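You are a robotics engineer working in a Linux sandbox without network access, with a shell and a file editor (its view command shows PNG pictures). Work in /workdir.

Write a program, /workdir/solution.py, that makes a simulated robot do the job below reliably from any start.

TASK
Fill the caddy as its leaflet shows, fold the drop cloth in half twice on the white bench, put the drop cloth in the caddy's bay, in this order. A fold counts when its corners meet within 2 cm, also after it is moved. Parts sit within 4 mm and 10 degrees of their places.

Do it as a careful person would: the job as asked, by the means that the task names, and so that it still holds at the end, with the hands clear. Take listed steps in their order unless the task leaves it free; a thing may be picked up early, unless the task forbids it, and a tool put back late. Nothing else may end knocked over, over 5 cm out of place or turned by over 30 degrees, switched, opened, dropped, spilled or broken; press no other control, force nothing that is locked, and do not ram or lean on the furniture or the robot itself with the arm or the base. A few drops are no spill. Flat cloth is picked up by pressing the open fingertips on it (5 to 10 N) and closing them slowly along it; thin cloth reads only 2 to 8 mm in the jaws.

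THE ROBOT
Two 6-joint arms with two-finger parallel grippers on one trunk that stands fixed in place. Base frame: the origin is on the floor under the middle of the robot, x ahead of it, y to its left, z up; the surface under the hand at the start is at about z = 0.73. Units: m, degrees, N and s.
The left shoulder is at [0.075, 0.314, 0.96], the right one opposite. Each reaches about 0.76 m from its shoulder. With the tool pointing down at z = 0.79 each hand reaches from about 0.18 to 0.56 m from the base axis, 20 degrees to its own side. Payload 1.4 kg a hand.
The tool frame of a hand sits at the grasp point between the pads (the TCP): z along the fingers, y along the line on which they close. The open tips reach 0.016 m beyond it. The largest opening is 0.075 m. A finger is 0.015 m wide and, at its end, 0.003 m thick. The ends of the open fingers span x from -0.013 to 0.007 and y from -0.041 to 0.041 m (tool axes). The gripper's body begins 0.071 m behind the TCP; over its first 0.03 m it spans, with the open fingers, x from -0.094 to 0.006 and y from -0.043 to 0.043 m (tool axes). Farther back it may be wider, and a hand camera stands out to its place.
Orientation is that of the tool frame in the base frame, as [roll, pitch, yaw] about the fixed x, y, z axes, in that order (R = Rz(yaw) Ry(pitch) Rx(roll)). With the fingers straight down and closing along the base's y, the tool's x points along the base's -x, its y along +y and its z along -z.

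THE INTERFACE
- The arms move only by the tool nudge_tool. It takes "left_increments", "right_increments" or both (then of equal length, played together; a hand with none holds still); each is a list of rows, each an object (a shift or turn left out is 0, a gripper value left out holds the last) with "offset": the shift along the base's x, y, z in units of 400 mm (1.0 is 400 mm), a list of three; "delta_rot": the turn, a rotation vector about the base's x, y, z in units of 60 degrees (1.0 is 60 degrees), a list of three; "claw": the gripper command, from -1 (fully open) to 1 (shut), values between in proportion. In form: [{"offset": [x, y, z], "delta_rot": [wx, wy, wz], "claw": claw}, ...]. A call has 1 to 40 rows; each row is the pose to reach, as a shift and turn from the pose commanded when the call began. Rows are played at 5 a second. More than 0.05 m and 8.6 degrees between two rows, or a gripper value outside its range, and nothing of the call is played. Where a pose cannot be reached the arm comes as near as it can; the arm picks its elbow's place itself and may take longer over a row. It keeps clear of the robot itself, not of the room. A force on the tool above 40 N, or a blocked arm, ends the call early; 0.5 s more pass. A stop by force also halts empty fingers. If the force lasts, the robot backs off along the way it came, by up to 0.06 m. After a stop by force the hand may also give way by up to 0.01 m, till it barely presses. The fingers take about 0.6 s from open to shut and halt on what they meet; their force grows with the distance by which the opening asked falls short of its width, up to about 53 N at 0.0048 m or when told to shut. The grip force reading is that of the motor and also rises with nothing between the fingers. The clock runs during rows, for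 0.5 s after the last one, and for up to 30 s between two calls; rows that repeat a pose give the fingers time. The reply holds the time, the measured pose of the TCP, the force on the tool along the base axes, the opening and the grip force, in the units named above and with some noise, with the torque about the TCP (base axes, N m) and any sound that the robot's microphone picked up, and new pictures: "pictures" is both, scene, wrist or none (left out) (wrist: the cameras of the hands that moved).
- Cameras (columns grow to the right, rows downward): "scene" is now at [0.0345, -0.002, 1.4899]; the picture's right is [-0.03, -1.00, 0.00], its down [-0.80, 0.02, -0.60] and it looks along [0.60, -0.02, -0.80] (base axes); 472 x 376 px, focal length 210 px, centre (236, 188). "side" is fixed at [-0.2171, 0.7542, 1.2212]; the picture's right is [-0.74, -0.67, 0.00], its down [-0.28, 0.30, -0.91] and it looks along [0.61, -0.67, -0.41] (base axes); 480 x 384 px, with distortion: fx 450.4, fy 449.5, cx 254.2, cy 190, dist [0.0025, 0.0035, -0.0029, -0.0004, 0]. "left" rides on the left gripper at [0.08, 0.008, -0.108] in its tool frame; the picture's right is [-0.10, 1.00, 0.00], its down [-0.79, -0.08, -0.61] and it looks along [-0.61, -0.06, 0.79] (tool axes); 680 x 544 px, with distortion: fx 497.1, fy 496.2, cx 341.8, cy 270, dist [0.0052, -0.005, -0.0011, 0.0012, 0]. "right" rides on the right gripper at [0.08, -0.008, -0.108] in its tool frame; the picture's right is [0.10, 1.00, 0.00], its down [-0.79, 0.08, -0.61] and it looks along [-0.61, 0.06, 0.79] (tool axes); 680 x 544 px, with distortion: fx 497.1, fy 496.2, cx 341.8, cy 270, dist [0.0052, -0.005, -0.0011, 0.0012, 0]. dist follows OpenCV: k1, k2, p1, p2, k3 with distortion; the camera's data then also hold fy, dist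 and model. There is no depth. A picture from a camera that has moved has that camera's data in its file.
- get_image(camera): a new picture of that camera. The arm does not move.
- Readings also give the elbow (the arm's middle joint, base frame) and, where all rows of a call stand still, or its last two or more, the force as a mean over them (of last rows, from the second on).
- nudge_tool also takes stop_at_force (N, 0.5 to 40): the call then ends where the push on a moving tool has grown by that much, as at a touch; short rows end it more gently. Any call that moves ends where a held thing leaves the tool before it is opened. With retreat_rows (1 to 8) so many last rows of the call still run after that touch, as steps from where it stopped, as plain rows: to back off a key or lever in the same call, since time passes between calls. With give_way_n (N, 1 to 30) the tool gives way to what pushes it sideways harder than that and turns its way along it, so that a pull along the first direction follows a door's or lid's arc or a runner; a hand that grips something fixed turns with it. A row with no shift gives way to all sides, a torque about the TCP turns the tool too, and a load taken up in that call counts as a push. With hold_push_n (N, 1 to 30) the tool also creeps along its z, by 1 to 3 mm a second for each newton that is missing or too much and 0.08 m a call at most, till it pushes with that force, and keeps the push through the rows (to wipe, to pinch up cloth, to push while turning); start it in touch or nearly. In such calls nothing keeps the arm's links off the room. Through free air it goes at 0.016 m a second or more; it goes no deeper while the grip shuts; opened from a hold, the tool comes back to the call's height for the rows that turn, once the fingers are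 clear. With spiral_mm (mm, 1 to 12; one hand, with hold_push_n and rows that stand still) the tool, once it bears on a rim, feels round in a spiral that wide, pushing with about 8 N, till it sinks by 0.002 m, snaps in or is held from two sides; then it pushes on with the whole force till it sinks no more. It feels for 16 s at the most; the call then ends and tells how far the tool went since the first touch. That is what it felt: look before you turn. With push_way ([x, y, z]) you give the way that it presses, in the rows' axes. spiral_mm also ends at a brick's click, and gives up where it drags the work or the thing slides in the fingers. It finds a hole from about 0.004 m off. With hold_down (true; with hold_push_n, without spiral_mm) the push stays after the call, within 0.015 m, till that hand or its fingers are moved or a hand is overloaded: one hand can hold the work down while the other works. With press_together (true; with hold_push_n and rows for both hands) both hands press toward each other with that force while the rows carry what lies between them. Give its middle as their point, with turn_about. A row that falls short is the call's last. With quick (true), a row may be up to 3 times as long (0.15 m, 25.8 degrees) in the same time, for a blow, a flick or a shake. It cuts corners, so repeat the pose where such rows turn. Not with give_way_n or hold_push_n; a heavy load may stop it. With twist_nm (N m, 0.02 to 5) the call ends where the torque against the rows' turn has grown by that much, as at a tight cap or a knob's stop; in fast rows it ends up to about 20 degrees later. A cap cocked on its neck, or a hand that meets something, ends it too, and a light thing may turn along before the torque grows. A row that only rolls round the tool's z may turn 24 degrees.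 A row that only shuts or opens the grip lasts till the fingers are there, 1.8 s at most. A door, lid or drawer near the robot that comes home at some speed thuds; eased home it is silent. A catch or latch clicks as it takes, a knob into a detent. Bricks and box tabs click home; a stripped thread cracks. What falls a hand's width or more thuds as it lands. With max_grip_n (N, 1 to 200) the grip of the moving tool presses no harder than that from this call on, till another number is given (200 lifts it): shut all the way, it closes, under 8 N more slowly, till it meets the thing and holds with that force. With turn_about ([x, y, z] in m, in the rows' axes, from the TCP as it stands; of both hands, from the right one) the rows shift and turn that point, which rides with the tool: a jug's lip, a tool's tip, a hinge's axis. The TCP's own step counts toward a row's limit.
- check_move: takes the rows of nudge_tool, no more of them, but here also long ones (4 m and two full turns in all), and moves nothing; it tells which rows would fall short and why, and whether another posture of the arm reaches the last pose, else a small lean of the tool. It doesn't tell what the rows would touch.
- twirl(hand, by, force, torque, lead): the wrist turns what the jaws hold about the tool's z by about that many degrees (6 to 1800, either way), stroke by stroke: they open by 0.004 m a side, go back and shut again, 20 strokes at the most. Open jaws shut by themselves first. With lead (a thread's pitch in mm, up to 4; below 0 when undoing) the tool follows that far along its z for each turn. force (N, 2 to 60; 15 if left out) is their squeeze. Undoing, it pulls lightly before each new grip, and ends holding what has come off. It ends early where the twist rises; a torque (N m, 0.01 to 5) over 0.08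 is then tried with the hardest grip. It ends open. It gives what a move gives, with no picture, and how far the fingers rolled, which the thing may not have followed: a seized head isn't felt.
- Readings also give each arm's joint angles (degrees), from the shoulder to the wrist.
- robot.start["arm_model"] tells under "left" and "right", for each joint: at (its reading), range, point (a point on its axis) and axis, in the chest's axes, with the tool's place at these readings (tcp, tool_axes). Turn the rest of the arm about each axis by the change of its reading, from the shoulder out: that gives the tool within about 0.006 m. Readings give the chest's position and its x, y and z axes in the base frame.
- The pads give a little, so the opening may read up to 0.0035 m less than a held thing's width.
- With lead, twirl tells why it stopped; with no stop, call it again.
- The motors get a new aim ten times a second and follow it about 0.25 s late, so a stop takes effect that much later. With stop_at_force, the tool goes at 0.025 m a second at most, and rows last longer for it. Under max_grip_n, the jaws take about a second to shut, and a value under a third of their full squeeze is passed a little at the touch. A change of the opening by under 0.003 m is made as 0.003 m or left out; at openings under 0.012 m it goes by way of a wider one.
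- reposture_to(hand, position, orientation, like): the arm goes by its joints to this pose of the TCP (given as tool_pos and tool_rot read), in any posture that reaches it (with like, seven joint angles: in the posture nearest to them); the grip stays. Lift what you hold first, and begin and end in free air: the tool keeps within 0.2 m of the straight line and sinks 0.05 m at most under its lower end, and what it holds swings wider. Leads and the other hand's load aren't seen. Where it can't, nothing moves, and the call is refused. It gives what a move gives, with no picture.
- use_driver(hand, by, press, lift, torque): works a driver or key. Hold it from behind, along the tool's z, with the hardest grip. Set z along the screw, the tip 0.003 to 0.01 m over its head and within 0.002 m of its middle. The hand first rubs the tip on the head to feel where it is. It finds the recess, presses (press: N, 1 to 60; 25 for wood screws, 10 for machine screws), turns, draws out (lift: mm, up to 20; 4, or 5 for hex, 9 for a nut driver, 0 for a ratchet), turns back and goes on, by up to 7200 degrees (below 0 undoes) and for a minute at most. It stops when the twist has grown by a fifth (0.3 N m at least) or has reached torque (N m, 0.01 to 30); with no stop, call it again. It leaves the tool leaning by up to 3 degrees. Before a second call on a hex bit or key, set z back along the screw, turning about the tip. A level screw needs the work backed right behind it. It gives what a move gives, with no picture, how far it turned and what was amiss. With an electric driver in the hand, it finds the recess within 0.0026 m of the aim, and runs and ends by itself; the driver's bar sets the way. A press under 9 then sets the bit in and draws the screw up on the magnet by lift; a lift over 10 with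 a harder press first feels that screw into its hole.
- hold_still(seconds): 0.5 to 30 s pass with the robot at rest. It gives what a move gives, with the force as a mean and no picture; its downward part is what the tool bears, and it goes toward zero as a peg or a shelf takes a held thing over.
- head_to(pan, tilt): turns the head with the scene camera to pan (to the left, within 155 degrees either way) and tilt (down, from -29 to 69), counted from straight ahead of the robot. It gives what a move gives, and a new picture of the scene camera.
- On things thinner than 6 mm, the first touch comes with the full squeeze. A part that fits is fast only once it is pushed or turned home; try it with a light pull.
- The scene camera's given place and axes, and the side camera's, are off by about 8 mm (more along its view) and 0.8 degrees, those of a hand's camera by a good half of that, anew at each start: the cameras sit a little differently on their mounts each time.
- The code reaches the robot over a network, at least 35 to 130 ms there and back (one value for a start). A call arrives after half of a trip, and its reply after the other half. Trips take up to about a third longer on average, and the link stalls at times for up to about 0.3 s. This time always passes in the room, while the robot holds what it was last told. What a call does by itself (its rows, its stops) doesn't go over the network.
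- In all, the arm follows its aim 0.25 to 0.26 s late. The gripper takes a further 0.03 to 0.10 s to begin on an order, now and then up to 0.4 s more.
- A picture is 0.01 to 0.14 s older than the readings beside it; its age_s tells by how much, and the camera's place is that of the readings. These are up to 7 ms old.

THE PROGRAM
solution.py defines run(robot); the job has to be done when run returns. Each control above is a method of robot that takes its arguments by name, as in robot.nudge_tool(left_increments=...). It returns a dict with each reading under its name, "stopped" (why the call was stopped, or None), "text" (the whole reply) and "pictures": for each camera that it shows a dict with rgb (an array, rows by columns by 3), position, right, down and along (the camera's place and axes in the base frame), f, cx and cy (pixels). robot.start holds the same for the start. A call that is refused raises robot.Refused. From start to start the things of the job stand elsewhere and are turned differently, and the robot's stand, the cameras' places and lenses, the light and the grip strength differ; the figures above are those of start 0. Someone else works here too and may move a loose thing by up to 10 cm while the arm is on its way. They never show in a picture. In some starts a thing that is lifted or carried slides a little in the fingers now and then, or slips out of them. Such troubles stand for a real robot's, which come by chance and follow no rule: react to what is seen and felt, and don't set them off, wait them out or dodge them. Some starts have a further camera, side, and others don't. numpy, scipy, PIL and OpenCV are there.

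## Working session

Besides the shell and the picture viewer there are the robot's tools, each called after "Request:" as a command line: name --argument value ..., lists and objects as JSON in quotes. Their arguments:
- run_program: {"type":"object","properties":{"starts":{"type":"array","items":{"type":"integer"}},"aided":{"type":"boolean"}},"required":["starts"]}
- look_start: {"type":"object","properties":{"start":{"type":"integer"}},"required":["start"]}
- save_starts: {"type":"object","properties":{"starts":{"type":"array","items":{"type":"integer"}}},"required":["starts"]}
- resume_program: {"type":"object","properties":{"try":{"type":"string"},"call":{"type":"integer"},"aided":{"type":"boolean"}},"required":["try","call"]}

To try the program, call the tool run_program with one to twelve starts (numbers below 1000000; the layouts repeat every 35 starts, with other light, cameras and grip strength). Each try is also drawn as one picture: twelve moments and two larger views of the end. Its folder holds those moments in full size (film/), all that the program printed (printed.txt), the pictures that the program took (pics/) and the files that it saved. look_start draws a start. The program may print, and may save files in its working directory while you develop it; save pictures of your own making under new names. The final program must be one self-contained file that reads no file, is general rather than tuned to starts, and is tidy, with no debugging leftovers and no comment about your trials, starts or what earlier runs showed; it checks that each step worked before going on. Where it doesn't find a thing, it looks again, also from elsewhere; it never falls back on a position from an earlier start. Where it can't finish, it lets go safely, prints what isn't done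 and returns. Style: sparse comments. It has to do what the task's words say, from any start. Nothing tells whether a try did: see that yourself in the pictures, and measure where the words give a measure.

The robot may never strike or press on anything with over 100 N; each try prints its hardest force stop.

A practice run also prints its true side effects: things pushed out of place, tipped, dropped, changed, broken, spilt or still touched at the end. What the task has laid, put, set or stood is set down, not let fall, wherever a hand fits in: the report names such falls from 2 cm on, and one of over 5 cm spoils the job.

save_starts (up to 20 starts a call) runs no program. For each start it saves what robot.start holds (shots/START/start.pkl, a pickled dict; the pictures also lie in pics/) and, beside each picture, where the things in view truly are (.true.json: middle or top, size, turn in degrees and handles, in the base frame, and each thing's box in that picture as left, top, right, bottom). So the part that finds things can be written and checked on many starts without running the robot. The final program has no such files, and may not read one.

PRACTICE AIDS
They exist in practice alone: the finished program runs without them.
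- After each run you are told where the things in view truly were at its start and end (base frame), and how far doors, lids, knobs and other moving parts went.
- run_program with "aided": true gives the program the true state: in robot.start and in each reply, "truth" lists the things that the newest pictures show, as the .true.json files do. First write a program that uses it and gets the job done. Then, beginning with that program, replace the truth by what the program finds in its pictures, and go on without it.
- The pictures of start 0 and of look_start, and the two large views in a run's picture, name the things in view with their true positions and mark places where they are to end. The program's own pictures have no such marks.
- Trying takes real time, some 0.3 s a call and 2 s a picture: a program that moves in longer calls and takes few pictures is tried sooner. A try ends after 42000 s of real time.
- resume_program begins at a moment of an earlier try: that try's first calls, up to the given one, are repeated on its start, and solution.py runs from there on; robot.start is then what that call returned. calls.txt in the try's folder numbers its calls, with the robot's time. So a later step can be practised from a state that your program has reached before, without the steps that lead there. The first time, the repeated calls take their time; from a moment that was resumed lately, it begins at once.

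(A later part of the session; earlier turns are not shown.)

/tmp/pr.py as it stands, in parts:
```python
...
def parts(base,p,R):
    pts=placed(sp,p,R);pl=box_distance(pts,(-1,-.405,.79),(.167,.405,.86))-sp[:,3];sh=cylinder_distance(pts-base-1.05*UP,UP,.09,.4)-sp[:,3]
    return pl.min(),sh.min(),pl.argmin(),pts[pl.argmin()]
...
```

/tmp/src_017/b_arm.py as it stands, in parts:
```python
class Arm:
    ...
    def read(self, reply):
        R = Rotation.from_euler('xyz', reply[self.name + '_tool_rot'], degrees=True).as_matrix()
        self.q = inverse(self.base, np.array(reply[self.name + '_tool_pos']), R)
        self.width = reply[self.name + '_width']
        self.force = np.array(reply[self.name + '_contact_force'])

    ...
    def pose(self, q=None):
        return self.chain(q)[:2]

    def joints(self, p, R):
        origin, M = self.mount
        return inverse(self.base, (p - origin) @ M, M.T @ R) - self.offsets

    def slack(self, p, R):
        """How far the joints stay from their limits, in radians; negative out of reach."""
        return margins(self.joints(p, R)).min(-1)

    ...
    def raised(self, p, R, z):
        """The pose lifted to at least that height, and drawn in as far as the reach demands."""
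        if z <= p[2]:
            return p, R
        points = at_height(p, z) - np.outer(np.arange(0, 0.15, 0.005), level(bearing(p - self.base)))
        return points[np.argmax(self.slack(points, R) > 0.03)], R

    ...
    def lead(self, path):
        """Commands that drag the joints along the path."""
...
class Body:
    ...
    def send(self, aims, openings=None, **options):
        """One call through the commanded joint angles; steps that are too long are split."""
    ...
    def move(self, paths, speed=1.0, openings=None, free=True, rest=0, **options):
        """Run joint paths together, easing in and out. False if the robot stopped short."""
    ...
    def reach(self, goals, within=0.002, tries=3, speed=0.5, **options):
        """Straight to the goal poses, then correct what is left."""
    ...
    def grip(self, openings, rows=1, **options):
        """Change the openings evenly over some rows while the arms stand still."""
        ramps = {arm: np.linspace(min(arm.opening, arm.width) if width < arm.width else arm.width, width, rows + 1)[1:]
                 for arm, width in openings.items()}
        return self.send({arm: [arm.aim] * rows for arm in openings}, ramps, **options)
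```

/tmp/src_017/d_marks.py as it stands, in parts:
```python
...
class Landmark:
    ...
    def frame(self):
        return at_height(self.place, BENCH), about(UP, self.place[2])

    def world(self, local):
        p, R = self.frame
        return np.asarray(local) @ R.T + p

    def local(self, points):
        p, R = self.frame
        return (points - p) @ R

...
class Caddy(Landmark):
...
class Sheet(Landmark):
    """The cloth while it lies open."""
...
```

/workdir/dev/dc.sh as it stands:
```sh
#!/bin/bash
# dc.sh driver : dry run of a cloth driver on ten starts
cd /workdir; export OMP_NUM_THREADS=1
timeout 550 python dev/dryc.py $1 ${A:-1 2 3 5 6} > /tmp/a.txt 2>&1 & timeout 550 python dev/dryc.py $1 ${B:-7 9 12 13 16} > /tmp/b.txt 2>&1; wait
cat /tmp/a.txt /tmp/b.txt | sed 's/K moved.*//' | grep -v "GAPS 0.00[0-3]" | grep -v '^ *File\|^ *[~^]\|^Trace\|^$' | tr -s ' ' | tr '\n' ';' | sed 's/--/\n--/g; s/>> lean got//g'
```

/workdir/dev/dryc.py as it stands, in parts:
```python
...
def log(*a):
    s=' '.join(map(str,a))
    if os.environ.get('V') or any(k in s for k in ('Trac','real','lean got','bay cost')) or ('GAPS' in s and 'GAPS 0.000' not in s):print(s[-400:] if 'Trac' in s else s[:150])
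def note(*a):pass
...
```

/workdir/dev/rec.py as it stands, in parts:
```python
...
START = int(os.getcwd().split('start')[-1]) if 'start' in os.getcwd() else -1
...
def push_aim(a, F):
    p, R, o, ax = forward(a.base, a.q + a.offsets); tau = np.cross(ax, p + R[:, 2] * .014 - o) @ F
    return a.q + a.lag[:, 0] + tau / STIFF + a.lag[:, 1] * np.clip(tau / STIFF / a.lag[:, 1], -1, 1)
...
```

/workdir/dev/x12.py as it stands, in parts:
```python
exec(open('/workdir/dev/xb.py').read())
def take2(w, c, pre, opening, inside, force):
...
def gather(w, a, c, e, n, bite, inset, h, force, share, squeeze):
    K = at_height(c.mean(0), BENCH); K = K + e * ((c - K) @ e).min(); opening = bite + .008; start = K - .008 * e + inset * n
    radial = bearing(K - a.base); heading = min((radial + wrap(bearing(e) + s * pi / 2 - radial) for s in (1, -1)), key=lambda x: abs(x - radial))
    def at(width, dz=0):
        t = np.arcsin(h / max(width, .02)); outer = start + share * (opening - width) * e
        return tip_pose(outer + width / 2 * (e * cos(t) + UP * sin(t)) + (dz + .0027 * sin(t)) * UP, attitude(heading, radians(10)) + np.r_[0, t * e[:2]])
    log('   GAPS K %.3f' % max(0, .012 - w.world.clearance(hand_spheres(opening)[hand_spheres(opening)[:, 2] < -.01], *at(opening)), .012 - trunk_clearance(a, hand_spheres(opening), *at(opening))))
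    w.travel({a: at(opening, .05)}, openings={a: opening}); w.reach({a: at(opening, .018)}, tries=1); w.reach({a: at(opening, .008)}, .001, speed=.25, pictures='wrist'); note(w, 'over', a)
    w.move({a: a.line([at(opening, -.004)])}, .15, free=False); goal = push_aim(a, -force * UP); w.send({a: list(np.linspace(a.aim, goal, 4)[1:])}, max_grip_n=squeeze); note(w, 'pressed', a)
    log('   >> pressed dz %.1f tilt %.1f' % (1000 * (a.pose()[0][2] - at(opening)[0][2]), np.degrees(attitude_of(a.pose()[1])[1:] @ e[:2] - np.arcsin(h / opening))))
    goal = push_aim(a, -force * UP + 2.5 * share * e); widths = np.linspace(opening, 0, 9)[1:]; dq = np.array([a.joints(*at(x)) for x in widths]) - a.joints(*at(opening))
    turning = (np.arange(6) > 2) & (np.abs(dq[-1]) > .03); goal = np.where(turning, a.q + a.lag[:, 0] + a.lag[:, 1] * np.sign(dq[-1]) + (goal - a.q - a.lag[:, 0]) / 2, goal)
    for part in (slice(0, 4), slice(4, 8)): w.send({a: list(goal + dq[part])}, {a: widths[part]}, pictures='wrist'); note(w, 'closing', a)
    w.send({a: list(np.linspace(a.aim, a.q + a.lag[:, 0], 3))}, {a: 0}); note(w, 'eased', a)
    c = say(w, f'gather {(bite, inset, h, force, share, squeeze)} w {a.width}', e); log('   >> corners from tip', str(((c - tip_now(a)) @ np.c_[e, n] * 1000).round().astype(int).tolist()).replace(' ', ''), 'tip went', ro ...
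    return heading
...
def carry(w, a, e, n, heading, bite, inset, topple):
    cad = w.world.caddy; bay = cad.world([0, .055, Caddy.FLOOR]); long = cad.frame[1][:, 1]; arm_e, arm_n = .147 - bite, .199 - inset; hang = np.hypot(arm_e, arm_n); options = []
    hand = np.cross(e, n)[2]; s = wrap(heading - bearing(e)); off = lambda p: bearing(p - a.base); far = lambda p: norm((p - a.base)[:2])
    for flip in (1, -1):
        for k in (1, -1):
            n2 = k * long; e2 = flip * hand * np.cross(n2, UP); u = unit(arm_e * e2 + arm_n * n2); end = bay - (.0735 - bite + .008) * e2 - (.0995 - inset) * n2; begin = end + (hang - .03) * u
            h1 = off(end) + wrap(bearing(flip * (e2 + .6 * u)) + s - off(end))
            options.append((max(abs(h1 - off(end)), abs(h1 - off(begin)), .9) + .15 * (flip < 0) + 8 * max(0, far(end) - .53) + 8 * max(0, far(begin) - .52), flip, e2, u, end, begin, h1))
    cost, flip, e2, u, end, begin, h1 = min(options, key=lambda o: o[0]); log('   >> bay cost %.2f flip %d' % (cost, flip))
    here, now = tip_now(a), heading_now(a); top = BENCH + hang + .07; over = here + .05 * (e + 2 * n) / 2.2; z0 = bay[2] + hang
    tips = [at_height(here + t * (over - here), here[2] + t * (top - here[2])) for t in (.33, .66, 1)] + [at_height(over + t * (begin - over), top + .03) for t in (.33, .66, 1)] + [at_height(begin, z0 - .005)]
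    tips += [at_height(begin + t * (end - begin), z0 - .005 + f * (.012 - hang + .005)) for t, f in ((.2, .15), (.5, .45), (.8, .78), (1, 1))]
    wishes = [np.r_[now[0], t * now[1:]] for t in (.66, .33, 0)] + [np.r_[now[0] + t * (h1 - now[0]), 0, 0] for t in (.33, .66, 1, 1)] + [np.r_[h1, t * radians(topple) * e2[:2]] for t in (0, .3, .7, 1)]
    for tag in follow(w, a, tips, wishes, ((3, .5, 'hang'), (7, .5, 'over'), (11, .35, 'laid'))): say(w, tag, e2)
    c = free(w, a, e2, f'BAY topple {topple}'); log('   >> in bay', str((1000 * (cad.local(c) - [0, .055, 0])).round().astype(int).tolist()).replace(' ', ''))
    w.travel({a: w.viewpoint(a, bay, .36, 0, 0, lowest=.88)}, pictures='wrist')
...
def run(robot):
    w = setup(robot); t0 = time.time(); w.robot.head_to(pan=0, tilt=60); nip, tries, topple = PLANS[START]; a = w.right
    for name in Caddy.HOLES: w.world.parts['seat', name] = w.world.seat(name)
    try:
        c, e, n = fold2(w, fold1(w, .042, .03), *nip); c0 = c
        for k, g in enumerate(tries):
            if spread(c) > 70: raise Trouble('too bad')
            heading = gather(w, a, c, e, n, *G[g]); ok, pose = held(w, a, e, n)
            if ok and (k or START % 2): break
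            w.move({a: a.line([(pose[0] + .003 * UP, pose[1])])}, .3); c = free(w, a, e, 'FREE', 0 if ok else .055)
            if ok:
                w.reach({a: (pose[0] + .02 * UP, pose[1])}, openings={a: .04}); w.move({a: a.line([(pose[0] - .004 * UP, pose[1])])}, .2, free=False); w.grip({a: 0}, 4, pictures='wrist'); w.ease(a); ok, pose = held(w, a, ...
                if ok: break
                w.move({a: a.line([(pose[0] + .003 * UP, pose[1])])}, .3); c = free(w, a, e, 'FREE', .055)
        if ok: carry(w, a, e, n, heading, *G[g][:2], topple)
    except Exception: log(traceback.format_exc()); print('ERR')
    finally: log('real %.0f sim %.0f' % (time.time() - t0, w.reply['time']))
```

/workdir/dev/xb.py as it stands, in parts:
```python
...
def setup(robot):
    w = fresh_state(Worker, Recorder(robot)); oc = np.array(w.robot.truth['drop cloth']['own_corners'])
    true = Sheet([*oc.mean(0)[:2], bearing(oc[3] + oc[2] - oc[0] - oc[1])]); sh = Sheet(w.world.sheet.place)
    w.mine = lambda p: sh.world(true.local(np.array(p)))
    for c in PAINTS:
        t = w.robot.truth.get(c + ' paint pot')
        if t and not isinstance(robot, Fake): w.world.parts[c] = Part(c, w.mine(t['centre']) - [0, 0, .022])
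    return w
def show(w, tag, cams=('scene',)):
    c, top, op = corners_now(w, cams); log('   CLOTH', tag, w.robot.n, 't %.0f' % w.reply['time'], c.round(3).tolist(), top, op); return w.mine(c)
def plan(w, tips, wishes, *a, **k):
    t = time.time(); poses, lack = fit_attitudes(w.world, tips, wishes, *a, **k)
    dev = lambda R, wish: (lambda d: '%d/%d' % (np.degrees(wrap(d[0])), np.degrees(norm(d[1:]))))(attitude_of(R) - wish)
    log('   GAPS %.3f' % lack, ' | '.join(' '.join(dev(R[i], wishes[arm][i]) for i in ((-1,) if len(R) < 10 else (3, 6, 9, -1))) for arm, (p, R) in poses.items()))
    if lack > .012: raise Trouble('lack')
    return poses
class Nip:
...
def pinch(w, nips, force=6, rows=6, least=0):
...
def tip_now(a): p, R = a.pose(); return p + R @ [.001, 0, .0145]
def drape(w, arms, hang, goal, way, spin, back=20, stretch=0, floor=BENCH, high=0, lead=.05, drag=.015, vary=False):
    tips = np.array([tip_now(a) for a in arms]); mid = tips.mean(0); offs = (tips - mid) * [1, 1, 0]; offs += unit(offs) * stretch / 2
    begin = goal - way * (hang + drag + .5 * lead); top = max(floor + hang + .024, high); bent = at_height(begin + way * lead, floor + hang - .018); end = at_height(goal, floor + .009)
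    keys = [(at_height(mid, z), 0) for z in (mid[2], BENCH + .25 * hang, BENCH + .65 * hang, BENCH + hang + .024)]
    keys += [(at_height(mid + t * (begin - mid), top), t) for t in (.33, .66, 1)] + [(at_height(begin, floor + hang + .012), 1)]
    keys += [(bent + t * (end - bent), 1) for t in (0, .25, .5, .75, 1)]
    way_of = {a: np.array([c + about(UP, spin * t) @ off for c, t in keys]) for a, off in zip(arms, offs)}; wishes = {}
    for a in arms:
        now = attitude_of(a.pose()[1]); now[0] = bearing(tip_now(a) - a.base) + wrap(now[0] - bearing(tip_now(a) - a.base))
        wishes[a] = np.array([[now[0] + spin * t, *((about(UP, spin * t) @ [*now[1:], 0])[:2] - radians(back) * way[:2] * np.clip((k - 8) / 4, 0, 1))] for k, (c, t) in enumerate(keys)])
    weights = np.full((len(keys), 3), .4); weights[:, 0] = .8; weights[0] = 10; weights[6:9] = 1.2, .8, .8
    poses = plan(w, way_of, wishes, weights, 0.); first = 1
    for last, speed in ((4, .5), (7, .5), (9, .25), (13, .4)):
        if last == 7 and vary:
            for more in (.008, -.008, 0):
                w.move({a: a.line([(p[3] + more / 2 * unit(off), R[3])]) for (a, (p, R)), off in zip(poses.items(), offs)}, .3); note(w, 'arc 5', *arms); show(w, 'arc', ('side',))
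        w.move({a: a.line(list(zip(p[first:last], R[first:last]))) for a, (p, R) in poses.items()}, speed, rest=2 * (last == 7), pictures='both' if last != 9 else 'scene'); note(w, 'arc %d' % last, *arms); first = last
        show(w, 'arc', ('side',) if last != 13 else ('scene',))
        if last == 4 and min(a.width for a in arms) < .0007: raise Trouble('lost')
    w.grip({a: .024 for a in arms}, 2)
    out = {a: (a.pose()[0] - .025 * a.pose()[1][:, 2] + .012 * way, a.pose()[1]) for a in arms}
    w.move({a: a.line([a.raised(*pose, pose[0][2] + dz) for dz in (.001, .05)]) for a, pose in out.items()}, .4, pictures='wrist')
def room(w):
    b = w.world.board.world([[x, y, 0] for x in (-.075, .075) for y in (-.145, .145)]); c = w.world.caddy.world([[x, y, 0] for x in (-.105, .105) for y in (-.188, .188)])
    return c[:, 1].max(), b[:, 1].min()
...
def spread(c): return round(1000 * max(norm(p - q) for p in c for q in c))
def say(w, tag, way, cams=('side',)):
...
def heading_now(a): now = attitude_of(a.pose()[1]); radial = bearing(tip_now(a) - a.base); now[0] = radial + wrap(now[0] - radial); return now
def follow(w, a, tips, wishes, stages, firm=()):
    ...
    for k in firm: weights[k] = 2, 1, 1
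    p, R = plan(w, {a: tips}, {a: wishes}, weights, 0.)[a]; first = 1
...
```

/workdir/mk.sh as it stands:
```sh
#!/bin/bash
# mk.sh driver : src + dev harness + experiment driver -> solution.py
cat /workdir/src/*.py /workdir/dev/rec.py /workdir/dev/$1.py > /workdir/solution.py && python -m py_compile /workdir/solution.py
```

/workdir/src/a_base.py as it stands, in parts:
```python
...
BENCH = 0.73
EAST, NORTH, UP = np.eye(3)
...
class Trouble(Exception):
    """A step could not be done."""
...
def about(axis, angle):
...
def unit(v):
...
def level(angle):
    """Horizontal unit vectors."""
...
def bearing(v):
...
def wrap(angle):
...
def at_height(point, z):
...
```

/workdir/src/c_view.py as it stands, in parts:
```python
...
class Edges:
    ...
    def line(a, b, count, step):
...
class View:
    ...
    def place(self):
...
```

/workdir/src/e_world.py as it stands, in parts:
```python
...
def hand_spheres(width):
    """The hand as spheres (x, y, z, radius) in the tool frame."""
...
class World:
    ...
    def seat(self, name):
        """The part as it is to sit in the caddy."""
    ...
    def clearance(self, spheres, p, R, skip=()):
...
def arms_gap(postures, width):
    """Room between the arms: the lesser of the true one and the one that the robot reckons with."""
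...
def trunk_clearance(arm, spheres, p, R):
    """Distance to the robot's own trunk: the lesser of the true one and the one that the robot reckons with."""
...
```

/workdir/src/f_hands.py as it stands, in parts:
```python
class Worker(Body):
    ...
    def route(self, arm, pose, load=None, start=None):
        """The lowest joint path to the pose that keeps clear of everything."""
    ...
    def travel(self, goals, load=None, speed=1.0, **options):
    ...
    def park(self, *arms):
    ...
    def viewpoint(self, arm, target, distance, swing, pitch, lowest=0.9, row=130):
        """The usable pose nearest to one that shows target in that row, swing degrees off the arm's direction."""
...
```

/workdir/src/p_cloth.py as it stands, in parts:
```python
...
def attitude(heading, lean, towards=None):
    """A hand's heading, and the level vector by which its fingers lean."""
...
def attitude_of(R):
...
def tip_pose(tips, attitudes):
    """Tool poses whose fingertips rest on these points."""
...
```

```bash
cd /workdir && cat dev/dryc.py && python - <<'E'
import re
s=open('dev/xb.py').read()
s=s.replace("drag=.015, vary=False):","drag=.015, vary=False, keep=()):")
s=s.replace("    w.grip({a: .024 for a in arms}, 2)\n","    arms = [a for a in arms if a not in keep]; w.grip({a: .024 for a in arms}, 2)\n")
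open('dev/xb.py','w').write(s)
E
cat > dev/x13.py <<'E'
exec(open('/workdir/dev/xb.py').read())
TH1, TH2 = (radians(float(os.environ.get(k, v))) for k, v in (('TH1', 30), ('TH2', 60))); CX = float(os.environ.get('CX', .425)); W = .294
ints = lambda a: str((1000 * np.asarray(a)).round().astype(int).tolist()).replace(' ', '')
def first(w):
    sh = w.world.sheet; hx, hy = Sheet.HALF; ex, ey = sh.frame[1].T[:2]; w.park(*w.arms); low, high = room(w)
    C = np.array([max(CX, sh.place[0] - .06), np.clip(-.02, low + .17, high - .17), BENCH]); n = level(TH1); e = np.cross(n, UP)
    pinch(w, [Nip(a, sh.world([0, a.side * (hy - .016), .001]), bearing(-a.side * ey), .042, 15) for a in w.arms])
    drape(w, w.arms, hx - .014, C + n * .085, n, TH1 - sh.place[2], 30, lead=.04, drag=.03, keep=(w.left,))
    c = show(w, 'FOLD1', ('side',)); log('   >> FOLD1', ints([(c[0] - c[3]) @ np.c_[e, n], (c[1] - c[2]) @ np.c_[e, n]]), 'K1 from left tip', ints((c[[0, 3]] - tip_now(w.left)) @ np.c_[e, n]))
    if isinstance(w.robot, Fake): c = np.array([C - .095 * n + s * hy * e for s in (-1, 1, 1, -1)])
    return c, e, n
def hem(w, a, c, e, n, bite, inset, h, force, squeeze=200):
    K = at_height(c.mean(0), BENCH); K = K + e * ((c - K) @ e).min(); opening = bite + .008; start = K - .008 * e + inset * n; share = .5
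    radial = bearing(K - a.base); heading = radial + wrap(bearing(n) - radial); pitch = max(8, 8 + 170 * (norm((K + .03 * (e + n) - a.base)[:2]) - .49))
    def at(width, dz=0):
        t = np.arcsin(h / max(width, .02)); outer = start + share * (opening - width) * e
        return tip_pose(outer + width / 2 * (e * cos(t) + UP * sin(t)) + (dz + .0027 * sin(t)) * UP, attitude(heading, radians(pitch)) + np.r_[0, t * e[:2]])
    sp = hand_spheres(opening); gap = arms_gap({a: a.joints(*at(opening, .03)), w.left: w.left.q}, opening)
    log('   GAPS K %.3f' % max(0, .012 - w.world.clearance(sp[sp[:, 2] < -.01], *at(opening)), .012 - trunk_clearance(a, sp, *at(opening)), .015 - gap, .01 - .1 * a.slack(*at(opening, .03))), 'K', K[:2], 'pitch %d' % pitch)
    if norm(a.pose()[0] - at(opening, .03)[0]) > .08: w.move({a: w.route(a, at(opening, .04))}, openings={a: opening})
    w.reach({a: at(opening, .018)}, tries=1, openings={a: opening}); w.reach({a: at(opening, .008)}, .0012, speed=.25, tries=2, pictures='wrist'); note(w, 'over', a)
    w.move({a: a.line([at(opening, -.004)])}, .15, free=False); goal = push_aim(a, -force * UP); w.send({a: list(np.linspace(a.aim, goal, 3)[1:])}, max_grip_n=squeeze); note(w, 'pressed', a)
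    goal = push_aim(a, -force * UP + 2.5 * share * e); widths = np.linspace(opening, 0, 8)[1:]; dq = np.array([a.joints(*at(x)) for x in widths]) - a.joints(*at(opening))
    turning = (np.arange(6) > 2) & (np.abs(dq[-1]) > .03); goal = np.where(turning, a.q + a.lag[:, 0] + a.lag[:, 1] * np.sign(dq[-1]) + (goal - a.q - a.lag[:, 0]) / 2, goal)
    w.send({a: list(goal + dq)}, {a: widths}, pictures='wrist'); note(w, 'closing', a)
    w.send({a: list(np.linspace(a.aim, a.q + a.lag[:, 0], 3))}, {a: 0}); note(w, 'eased', a)
    c = show(w, 'hem', ('side',)); log('   >> hem', (bite, inset, h, force), 'w', a.width, ints((c - tip_now(a)) @ np.c_[e, n, UP]))
def let_go(w, a, e, mode, wide=.045):
    p, R = a.pose(); out = R[:, 1] * np.sign(-R[:, 1] @ e); p = p + out * (wide - a.width) / 2
    w.move({a: a.line([(p, R)])}, .3, openings={a: wide}, pictures='wrist', free=False) if False else w.send({a: a.lead(np.linspace(a.q, a.joints(p, R), 4)[1:])}, {a: np.linspace(a.width, wide, 4)[1:]}, pictures='wrist')
    way = [(p - .045 * R[:, 2], R)] if mode == 'back' else [(p - .04 * e + .003 * UP, R), (p - .04 * e + .04 * UP, R)]
    w.move({a: a.line(way)}, .3, pictures='wrist')
def second(w, c, e, n, bite, lean, height, mode, over):
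    a, b = w.right, w.left; inset = .015; hem(w, a, c[[0, 3]], e, n, bite, inset, .003, 7)
    low, high = room(w); n2 = level(TH2); e2 = np.cross(n2, UP); spin = TH2 - TH1
    K = np.array([max(.305, w.world.sheet.place[0] - .19), 0, BENCH]); K[1] = np.clip(-.06, low + .03 - .147 * e2[1], high - .03 - .2 * n2[1])
    tips = {h: tip_now(h) for h in (a, b)}; span = (tips[b] - tips[a]) @ n; hang = {a: W - bite, b: W - .022}; ways, wishes = {}, {}
    for h, s in ((a, 0), (b, 1)):
        L = hang[h]; at = lambda x, z: K + x * e2 + (inset + s * span) * n2 + z * UP; rest = L - W / 2 - over; end = W - L + .006
        top = at(-.015, L + .03); mid = (tips[a] + tips[b]) / 2; off = (tips[h] - mid) @ n * n; goal = K - .015 * e2 + (inset + span / 2) * n2
        keys = [tips[h]] + [at_height(mid + t * (goal - mid) + about(UP, spin * t) @ (off + (1 - t) * (tips[h] - mid) @ e * e), BENCH + f * (L + .03)) + k * e for t, f, k in ((.1, .2, .02), (.35, .55, .04), (.7, .85, .02))] + [top, at(-.015, L + .01)]
        keys += [at(.065, L - .03), at(.11, L - .09), at(W / 2 + over + .015, rest + .006)]
        z = height if h is a else .012; R = W / 2 + over + .015 - end
        keys += [at(end + R * (1 - t), z + (rest + .006 - z) * (1 - t ** 1.5)) for t in (.25, .5, .75, 1)]
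        now = heading_now(h); ways[h] = np.array(keys); base = np.r_[(about(UP, spin) @ (.25 * n * (1 if h is a else -1)))[:2]]
        wishes[h] = np.array([np.r_[now[0] + spin * t, (1 - t) * now[1:] + t * base - u * radians(lean if h is a else 15) * e2[:2]] for t, u in zip((0, .1, .35, .7, 1, 1, 1, 1, 1, 1, 1, 1, 1), (0,) * 9 + (.2, .5, .8, 1))])
    weights = np.full((13, 3), .4); weights[:, 0] = .8; weights[0] = 10; weights[-1] = 2, 1, 1; poses = plan(w, ways, wishes, weights, 0.); start = 1; shift = 0
    for last, speed in ((5, .5), (9, .35), (11, .35), (13, .3)):
        w.move({h: h.line([(p[i] + shift * (1, .7)[i == 11], R[i]) for i in range(start, last)]) for h, (p, R) in poses.items()}, speed, rest=2 * (last == 5), pictures='both'); note(w, 'S %d' % last); start = last
        c = show(w, 'S', ('side',)); log('   >> S', last, ints((c - K) @ np.c_[e2, n2, UP]), 'w', a.width, b.width)
        if last == 11 and not isinstance(w.robot, Fake): shift = np.clip((c[1] + c[2]) / 2 - K, -.04, .04) * [1, 1, 0]
    w.grip({b: .024}, 2); p, R = b.pose(); w.move({b: b.line([(p - .02 * R[:, 2] + .01 * n2, R), b.raised(p + .02 * n2, R, p[2] + .07)])}, .4)
    let_go(w, a, e2, mode); c = say(w, f'FOLD2 {(bite, lean, height, mode, over)}', e2); w.park(b)
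    if isinstance(w.robot, Fake): c = np.array([K] * 4)
    return c, e2, n2
def trial(w, a, c, e, n, bite, lean, height, mode):
    hem(w, a, c, e, n, bite, .015, .0045, 8); here, now = tip_now(a), heading_now(a); flat = np.r_[now[0], now[1:] - (now[1:] @ e[:2]) * e[:2]]; end = at_height(here + (bite / 2 - .004) * e, BENCH + height)
    tips = [here + .05 * UP + .03 * e + .015 * n, here + .1 * UP + .07 * e + .05 * n, end + .03 * UP + .025 * e + .02 * n, end]
    for tag in follow(w, a, tips, [flat, flat] + [flat - t * np.r_[0, radians(lean) * e[:2]] for t in (.6, 1)], ((2, .5, 'up'), (4, .35, 'laid')), firm=(4,)):
        if tag == 'up': say(w, f'up w {a.width}', e)
    got = -np.degrees(heading_now(a)[1:] @ e[:2]); let_go(w, a, e, mode); c2 = say(w, f'REL {(bite, lean, height, mode)} got {got:.0f}', e); d = c2 - c
    log('   >> change', ints((d - d.mean(0)) @ np.c_[e, n]), 'mean', ints(d.mean(0) @ np.c_[e, n]))
    return c if isinstance(w.robot, Fake) else c2
def carry(w, a, c, e, n, bite, lean, height, mode):
    hem(w, a, c, e, n, bite, .015, .0045, 8); inset = .015
    cad = w.world.caddy; bay = cad.world([0, .055, Caddy.FLOOR]); long = cad.frame[1][:, 1]; arm_e, arm_n = .147 - bite, .199 - inset; hang = np.hypot(arm_e, arm_n); options = []
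    off = lambda p: bearing(p - a.base); far = lambda p: norm((p - a.base)[:2])
    for k in (1, -1):
        n2 = k * long; e2 = np.cross(n2, UP); u = unit(arm_e * e2 + arm_n * n2); end = bay - (.0735 - bite - .008) * e2 - (.0995 - inset) * n2; begin = end + (hang - .03) * u
        h1 = off(end) + wrap(bearing(n2) - off(end)); options.append((max(abs(h1 - off(end)), abs(h1 - off(begin)), .9) + 8 * max(0, far(end) - .53) + 8 * max(0, far(begin) - .52), e2, u, end, begin, h1))
    cost, e2, u, end, begin, h1 = min(options, key=lambda o: o[0]); log('   >> bay cost %.2f' % cost)
    begin = begin - max(0, far(begin) - .58) * level(off(begin))
    here, now = tip_now(a), heading_now(a); top = BENCH + hang + .07; over = here + .05 * (e + 2 * n) / 2.2; z0 = bay[2] + hang
    tips = [at_height(here + t * (over - here), here[2] + t * (top - here[2])) for t in (.33, .66, 1)] + [at_height(over + t * (begin - over), top + .02) for t in (.33, .66, 1)] + [at_height(begin, z0 - .005)]
    tips += [at_height(begin + t * (end - begin), z0 - .005 + f * (height - hang + .005)) for t, f in ((.2, .15), (.5, .45), (.8, .78), (1, 1))]
    wishes = [np.r_[now[0], t * now[1:]] for t in (.66, .33, 0)] + [np.r_[now[0] + t * (h1 - now[0]), 0, 0] for t in (.33, .66, 1, 1)] + [np.r_[h1, -t * radians(lean) * e2[:2]] for t in (0, .3, .7, 1)]
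    for tag in follow(w, a, tips, wishes, ((3, .5, 'hang'), (7, .5, 'over'), (11, .35, 'laid'))): say(w, tag, e2)
    got = -np.degrees(heading_now(a)[1:] @ e2[:2]); let_go(w, a, e2, 'back', .036); c = say(w, f'BAY {(bite, lean, height)} got {got:.0f}', e2); log('   >> in bay', ints(cad.local(c) - [0, .055, 0]))
    w.travel({a: w.viewpoint(a, bay, .36, 0, 0, lowest=.88)}, pictures='wrist')
T = [(.042, 0, .012, 'back'), (.042, 25, .022, 'back'), (.042, 45, .012, 'back'), (.042, 25, .034, 'back'), (.034, 25, .022, 'back'), (.042, 45, .014, 'out'), (.054, 45, .012, 'back'), (.042, 45, .028, 'back')]
PLANS = {1: (1, .012, (2, 3, 4, 0), 1), 2: (2, .012, (1, 7, 5, 6), 2), 3: (3, .02, (4, 2, 1, 5), 7), 5: (4, .012, (7, 1, 6, 3), 3), 7: (5, .005, (3, 4, 2, 7), 1),
         8: (7, .02, (5, 3, 1, 0), 2), 12: (1, .005, (2, 7, 4, 6), 3), 13: (2, .02, (4, 5, 3, 1), 7), 15: (3, .012, (7, 2, 0, 4), 1), 16: (7, .012, (1, 6, 3, 2), 4)}
def run(robot):
    w = setup(robot); t0 = time.time(); w.robot.head_to(pan=0, tilt=60); f, over, tries, last = PLANS.get(START, PLANS[1]); a = w.right
    for name in Caddy.HOLES: w.world.parts['seat', name] = w.world.seat(name)
    try:
        c, e, n = second(w, *first(w), *T[f], over)
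        for k in tries[:1 if isinstance(w.robot, Fake) else 4]:
            if spread(c) > 60: raise Trouble('too bad')
            c = trial(w, a, c, e, n, *T[k])
        if spread(c) < 60: carry(w, a, c, e, n, *T[last])
    except Exception: log(traceback.format_exc()); print('ERR')
    finally: log('real %.0f sim %.0f' % (time.time() - t0, w.reply['time']))
E
sed -i "s/ | tr -s ' ' | tr '\\\\n' ';'/ | grep -v '>> \\\\(hem\\\\|S \\\\|up\\\\|change\\\\|REL\\\\|hang\\\\|over\\\\|laid\\\\|in bay\\\\|FOLD\\\\|BAY\\\\)' | tr -s ' ' | tr '\\\\n' ';'/" dev/dc.sh; cat dev/dc.sh | tail -1; A="1 2 3 5 7" B="8 12 13 15 16" dev/dc.sh x13
```

```text
# dry run of a cloth driver with an ideal robot: dryc.py driver start...
exec(open('/workdir/dev/lib.py').read());exec(open('/workdir/dev/fake.py').read());exec(open('/workdir/dev/rec.py').read())
class Recorder:
    def __new__(c,r):return r
exec(open(f'/workdir/dev/{sys.argv[1]}.py').read())
Arm.learn=lambda *a:None
def log(*a):
    s=' '.join(map(str,a))
    if os.environ.get('V') or any(k in s for k in ('Trac','real','lean got','bay cost')) or ('GAPS' in s and 'GAPS 0.000' not in s):print(s[-400:] if 'Trac' in s else s[:150])
def note(*a):pass
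for START in map(int,sys.argv[2:]):
    print('--',START);run(Fake(START))
cat /tmp/a.txt /tmp/b.txt | sed 's/K moved.*//' | grep -v "GAPS 0.00[0-3]" | grep -v '^ *File\|^ *[~^]\|^Trace\|^$' | grep -v '>> \(hem\|S \|up\|change\|REL\|hang\|over\|laid\|in bay\|FOLD\|BAY\)' | tr -s ' ' | tr '\n' ';' | sed 's/--/\n--/g; s/>> lean got//g'

-- 1; GAPS 0.004 0/0 0/1 0/4 -1/17 | 0/0 0/2 2/7 8/37; GAPS K 0.003 K [0.2691 0.06 ] pitch 8; GAPS 0.005 0/3 0/1 0/0 0/0 | -2/17 -6/18 -10/19 -2/8; GAPS K 0.000 K [ 0.305 -0.06 ] pitch 8; GAPS K 0.000 K [ 0.305 -0.06 ] pitch 8; >> bay cost 0.90;real 5 sim 127;
-- 2; GAPS K 0.011 K [0.2691 0.06 ] pitch 8; GAPS 0.006 1/4 0/1 0/0 0/0 | -2/17 -10/23 -16/24 -5/9; GAPS K 0.000 K [ 0.305 -0.06 ] pitch 8; GAPS K 0.000 K [ 0.305 -0.06 ] pitch 8; >> bay cost 1.74;real 4 sim 127;
-- 3; GAPS K 0.000 K [0.2734 0.0587] pitch 8; GAPS K 0.000 K [ 0.305 -0.06 ] pitch 8; GAPS K 0.000 K [ 0.305 -0.06 ] pitch 8; >> bay cost 0.90;real 9 sim 125;
-- 5; GAPS K 0.011 K [0.2691 0.1055] pitch 8; GAPS 0.005 0/3 0/1 0/0 0/0 | -4/14 -8/17 -10/18 -2/3; GAPS K 0.000 K [ 0.305 -0.041] pitch 8; GAPS K 0.000 K [ 0.305 -0.041] pitch 8; >> bay cost 1.75;real 3 sim 134;
-- 7; GAPS K 0.000 K [0.2691 0.0622] pitch 8; GAPS K 0.000 K [ 0.305 -0.06 ] pitch 8; GAPS K 0.000 K [ 0.305 -0.06 ] pitch 8; >> bay cost 0.90;real 6 sim 126;
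-- 8; GAPS K 0.000 K [0.2691 0.0898] pitch 8; GAPS K 0.000 K [ 0.305 -0.0567] pitch 8; GAPS K 0.000 K [ 0.305 -0.0567] pitch 8; >> bay cost 0.90;real 9 sim 130;
-- 12; GAPS K 0.000 K [0.2691 0.06 ] pitch 8; GAPS K 0.000 K [ 0.305 -0.06 ] pitch 8; GAPS K 0.000 K [ 0.305 -0.06 ] pitch 8; >> bay cost 1.11;real 5 sim 127;
-- 13; GAPS K 0.012 K [0.2691 0.176 ] pitch 14; GAPS 0.007 1/1 0/0 2/3 16/12 | 2/17 2/19 0/19 0/5; GAPS K 0.000 K [0.305 0.0295] pitch 8; GAPS K 0.000 K [0.305 0.0295] pitch 8; >> bay cost 1.57;real 7 sim 133;
-- 15; GAPS K 0.000 K [0.2691 0.06 ] pitch 8; GAPS 0.004 0/2 0/0 0/0 0/0 | 0/14 -8/19 -13/21 -3/4; GAPS K 0.000 K [ 0.305 -0.06 ] pitch 8; GAPS K 0.000 K [ 0.305 -0.06 ] pitch 8; >> bay cost 1.44;real 5 sim 131;
-- 16; GAPS K 0.004 K [0.2691 0.06 ] pitch 8; GAPS 0.004 0/1 0/0 0/0 0/0 | -2/16 3/19 -2/21 -4/2; GAPS K 0.000 K [ 0.305 -0.06 ] pitch 8; GAPS K 0.000 K [ 0.305 -0.06 ] pitch 8; >> bay cost 0.90;real 9 sim 125;
```

```bash
cd /workdir && python - <<'E'
s=open('dev/x13.py').read()
s=s.replace("'K', K[:2], 'pitch %d' % pitch)","'w %.3f t %.3f g %.3f' % (w.world.clearance(sp[sp[:, 2] < -.01], *at(opening)), trunk_clearance(a, sp, *at(opening)), gap))")
s=s.replace("    w.move({a: a.line([(p, R)])}, .3, openings={a: wide}, pictures='wrist', free=False) if False else w.send(","    w.send(")
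open('dev/x13.py','w').write(s)
E
for t in "30 .425" "24 .43"; do set -- $t; TH1=$1 CX=$2 A="1 2 5" B="13 16" dev/dc.sh x13 | cut -c1-200; done
```

```text
-- 1; GAPS 0.004 0/0 0/1 0/4 -1/17 | 0/0 0/2 2/7 8/37; GAPS K 0.003 w 0.034 t 0.009 g 0.019; GAPS 0.005 0/3 0/1 0/0 0/0 | -2/17 -6/18 -10/19 -2/8; GAPS K 0.000 w 0.034 t 0.076 g 0.354; GAPS K 0.000 w 
-- 2; GAPS K 0.011 w 0.034 t 0.001 g 0.046; GAPS 0.006 1/4 0/1 0/0 0/0 | -2/17 -10/23 -16/24 -5/9; GAPS K 0.000 w 0.034 t 0.069 g 0.345; GAPS K 0.000 w 0.034 t 0.069 g 0.345; >> bay cost 1.74;real 5 s
-- 5; GAPS K 0.011 w 0.034 t 0.001 g 0.057; GAPS 0.005 0/3 0/1 0/0 0/0 | -4/14 -8/17 -10/18 -2/3; GAPS K 0.000 w 0.034 t 0.069 g 0.335; GAPS K 0.000 w 0.034 t 0.069 g 0.335; >> bay cost 1.75;real 4 si
-- 13; GAPS K 0.012 w 0.034 t 0.003 g 0.003; GAPS 0.007 1/1 0/0 2/3 16/12 | 2/17 2/19 0/19 0/5; GAPS K 0.000 w 0.034 t 0.074 g 0.285; GAPS K 0.000 w 0.034 t 0.079 g 0.292; >> bay cost 1.57;real 7 sim 
-- 16; GAPS K 0.004 w 0.034 t 0.018 g 0.011; GAPS 0.004 0/1 0/0 0/0 0/0 | -2/16 3/19 -2/21 -4/2; GAPS K 0.000 w 0.034 t 0.083 g 0.350; GAPS K 0.000 w 0.034 t 0.078 g 0.343; >> bay cost 0.90;real 9 sim

-- 1; GAPS 0.012 0/0 0/1 0/3 17/4 | 0/0 0/0 2/1 14/34;Trouble: lack;ERR;real 2 sim 20;
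-- 2; GAPS K 0.002 w 0.034 t 0.010 g 0.029; GAPS 0.005 0/2 0/0 0/0 0/0 | -2/17 -7/22 -15/23 -4/9; GAPS K 0.000 w 0.034 t 0.069 g 0.345; GAPS K 0.000 w 0.034 t 0.069 g 0.345; >> bay cost 1.74;real 4 si
-- 5; GAPS K 0.000 w 0.034 t 0.012 g 0.027; GAPS 0.004 0/1 0/0 0/0 0/0 | -4/15 -8/17 -10/18 -2/4; GAPS K 0.000 w 0.034 t 0.069 g 0.335; GAPS K 0.000 w 0.034 t 0.069 g 0.335; >> bay cost 1.75;real 5 si
-- 13; GAPS K 0.020 w 0.033 t 0.007 g -0.005; GAPS 0.007 0/1 0/0 1/3 15/12 | 0/17 0/19 -4/20 -1/3; GAPS K 0.000 w 0.034 t 0.074 g 0.285; GAPS K 0.000 w 0.034 t 0.079 g 0.292; >> bay cost 1.57;real 6 s
-- 16; GAPS K 0.008 w 0.034 t 0.027 g 0.007; GAPS 0.006 0/1 0/1 0/0 0/0 | -2/15 8/17 13/19 -2/7; GAPS K 0.000 w 0.034 t 0.083 g 0.350; GAPS K 0.000 w 0.034 t 0.078 g 0.343; >> bay cost 0.90;real 8 sim
```

```bash
cd /workdir && python - <<'E'
s=open('dev/x13.py').read()
old=s[s.index("    radial = bearing(K - a.base); heading = radial + wrap(bearing(n) - radial); pitch"):s.index("    w.reach({a: at(opening, .018)}")]
new='''    radial = bearing(K - a.base); mid = start + opening / 2 * e; tips = {a: np.array([mid + .02 * UP, mid])}; wishes = {a: [attitude(radial + wrap(bearing(n) - radial), radians(8))] * 2}
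    if holder: tips[holder] = np.array([tip_now(holder)] * 2); wishes[holder] = [heading_now(holder)] * 2
    poses = plan(w, tips, wishes, [1.5, .5, .5], opening, {a: 0}); base = attitude_of(poses[a][1][1]); y = poses[a][1][1][:, 1]; d = unit(y * [1, 1, 0] * np.sign(y @ e)); start = mid - opening / 2 * d
    def at(width, dz=0):
        t = np.arcsin(h / max(width, .02)); outer = start + share * (opening - width) * d
        return tip_pose(outer + width / 2 * (d * cos(t) + UP * sin(t)) + (dz + .0027 * sin(t)) * UP, base + np.r_[0, t * d[:2]])
    if holder: w.move({holder: holder.line([(poses[holder][0][1], poses[holder][1][1])])}, .5)
    if norm(a.pose()[0] - at(opening, .03)[0]) > .08: w.move({a: w.route(a, at(opening, .04))}, openings={a: opening})
'''
s=s.replace(old,new).replace("force, squeeze=200):","force, squeeze=200, holder=None):").replace("inset, .003, 7)","inset, .003, 7, holder=b)").replace("+ 2.5 * share * e)","+ 2.5 * share * d)")
open('dev/x13.py','w').write(s)
E
for t in "30 .43" "38 .425"; do set -- $t; TH1=$1 CX=$2 A="1 2 3 5 7" B="8 12 13 15 16" dev/dc.sh x13 | cut -c1-230; done
```

```text
-- 1; GAPS 0.004 0/3 0/1 0/0 0/0 | -3/17 -10/19 -15/20 -2/6; >> bay cost 0.90;real 6 sim 129;
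-- 2; GAPS 0.004 0/2 0/0 0/0 0/0 | -2/17 -7/21 -10/22 -3/11; >> bay cost 1.74;real 8 sim 127;
-- 3; GAPS 0.005 0/3 0/1 0/0 0/0 | 3/11 10/21 15/24 -12/17; >> bay cost 0.90;real 9 sim 128;
-- 5; >> bay cost 1.75;real 9 sim 136;
-- 7; >> bay cost 0.90;real 9 sim 126;
-- 8; >> bay cost 0.90;real 9 sim 132;
-- 12; >> bay cost 1.11;real 8 sim 127;
-- 13; GAPS 0.009 0/1 0/0 1/3 13/10 | -6/17 -8/19 -11/21 -2/2; >> bay cost 1.57;real 8 sim 135;
-- 15; >> bay cost 1.44;real 9 sim 132;
-- 16; GAPS 0.007 1/2 0/0 0/0 0/0 | -1/15 8/20 8/22 -12/1; >> bay cost 0.90;real 12 sim 127;

-- 1; GAPS 0.031 0/0 0/2 2/5 8/13 | -1/1 -3/4 -1/14 3/43;Trouble: lack;ERR;real 1 sim 20;
-- 2; >> bay cost 1.74;real 8 sim 128;
-- 3; >> bay cost 0.90;real 7 sim 125;
-- 5; >> bay cost 1.75;real 8 sim 135;
-- 7; GAPS 0.004 0/2 0/0 0/0 0/0 | 0/14 -1/19 -8/20 -1/4; >> bay cost 0.90;real 5 sim 127;
-- 8; GAPS 0.004 0/2 0/1 0/0 0/0 | -1/10 -10/20 -16/21 -1/5; >> bay cost 0.90;real 7 sim 133;
-- 12; GAPS 0.004 0/1 0/0 0/0 0/0 | -1/12 -8/18 -12/19 -3/4; >> bay cost 1.11;real 7 sim 128;
-- 13; GAPS 0.004 0/1 0/0 2/3 17/12 | -7/19 -9/18 -13/19 -1/4; >> bay cost 1.57;real 7 sim 134;
-- 15; GAPS 0.004 0/2 0/1 0/0 0/0 | -2/12 -8/19 -12/21 -2/6; >> bay cost 1.44;real 7 sim 132;
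-- 16; GAPS 0.005 1/1 0/0 0/0 0/0 | -1/17 -9/17 -13/18 -2/4; >> bay cost 0.90;real 9 sim 126;
```

```bash
cd /workdir && sed -i "s/(('TH1', 30), ('TH2', 60))); CX = float(os.environ.get('CX', .425))/(('TH1', 31), ('TH2', 60))); CX = float(os.environ.get('CX', .43))/; s/C = np.array(\[max(CX, sh.place\[0\] - .06), np.clip(-.02/C = np.array([min(CX, sh.place[0] + .028), np.clip(-.02/" dev/x13.py && A="1 2 3 5 7" B="8 12 13 15 16" dev/dc.sh x13 | cut -c1-200; ./mk.sh x13
```

```text
-- 1; GAPS 0.004 1/2 0/1 0/0 0/0 | -3/17 -9/18 -13/20 -2/6; >> bay cost 0.90;real 5 sim 129;
-- 2; GAPS 0.004 0/1 0/0 0/0 0/0 | -2/16 -9/20 -12/22 -4/10; >> bay cost 1.74;real 7 sim 128;
-- 3; GAPS 0.032 -2/8 0/2 8/2 28/10 | 0/3 0/3 2/9 7/40;Trouble: lack;ERR;real 4 sim 19;
-- 5; >> bay cost 1.75;real 7 sim 136;
-- 7; >> bay cost 0.90;real 7 sim 126;
-- 8; >> bay cost 0.90;real 5 sim 132;
-- 12; >> bay cost 1.11;real 8 sim 127;
-- 13; GAPS 0.007 0/1 0/0 2/3 15/10 | 5/17 -4/19 -8/21 -2/4; >> bay cost 1.57;real 9 sim 135;
-- 15; >> bay cost 1.44;real 10 sim 132;
-- 16; GAPS 0.023 0/0 0/1 0/4 5/4 | 0/5 1/6 3/7 6/42;Trouble: lack;ERR;real 4 sim 18;
```

```bash
cd /workdir && sed -i "s/('TH1', 31)/('TH1', 30)/; s/min(CX, sh.place\[0\] + .028)/max(CX, sh.place[0] - .06)/" dev/x13.py && A="1 2 3 5 7" B="8 12 13 15 16" dev/dc.sh x13 | cut -c1-200; ./mk.sh x13
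```

```text
-- 1; GAPS 0.004 0/3 0/1 0/0 0/0 | -3/17 -10/19 -15/20 -2/6; >> bay cost 0.90;real 7 sim 129;
-- 2; GAPS 0.004 0/2 0/0 0/0 0/0 | -2/17 -7/21 -10/22 -3/11; >> bay cost 1.74;real 9 sim 127;
-- 3; GAPS 0.005 0/3 0/1 0/0 0/0 | 3/11 10/21 15/24 -12/17; >> bay cost 0.90;real 10 sim 128;
-- 5; >> bay cost 1.75;real 9 sim 136;
-- 7; >> bay cost 0.90;real 7 sim 126;
-- 8; >> bay cost 0.90;real 9 sim 132;
-- 12; >> bay cost 1.11;real 10 sim 127;
-- 13; GAPS 0.009 0/1 0/0 1/3 13/10 | -6/17 -8/19 -11/21 -2/2; >> bay cost 1.57;real 11 sim 135;
-- 15; >> bay cost 1.44;real 9 sim 132;
-- 16; GAPS 0.007 1/2 0/0 0/0 0/0 | -1/15 8/20 8/22 -12/1; >> bay cost 0.90;real 12 sim 127;
```

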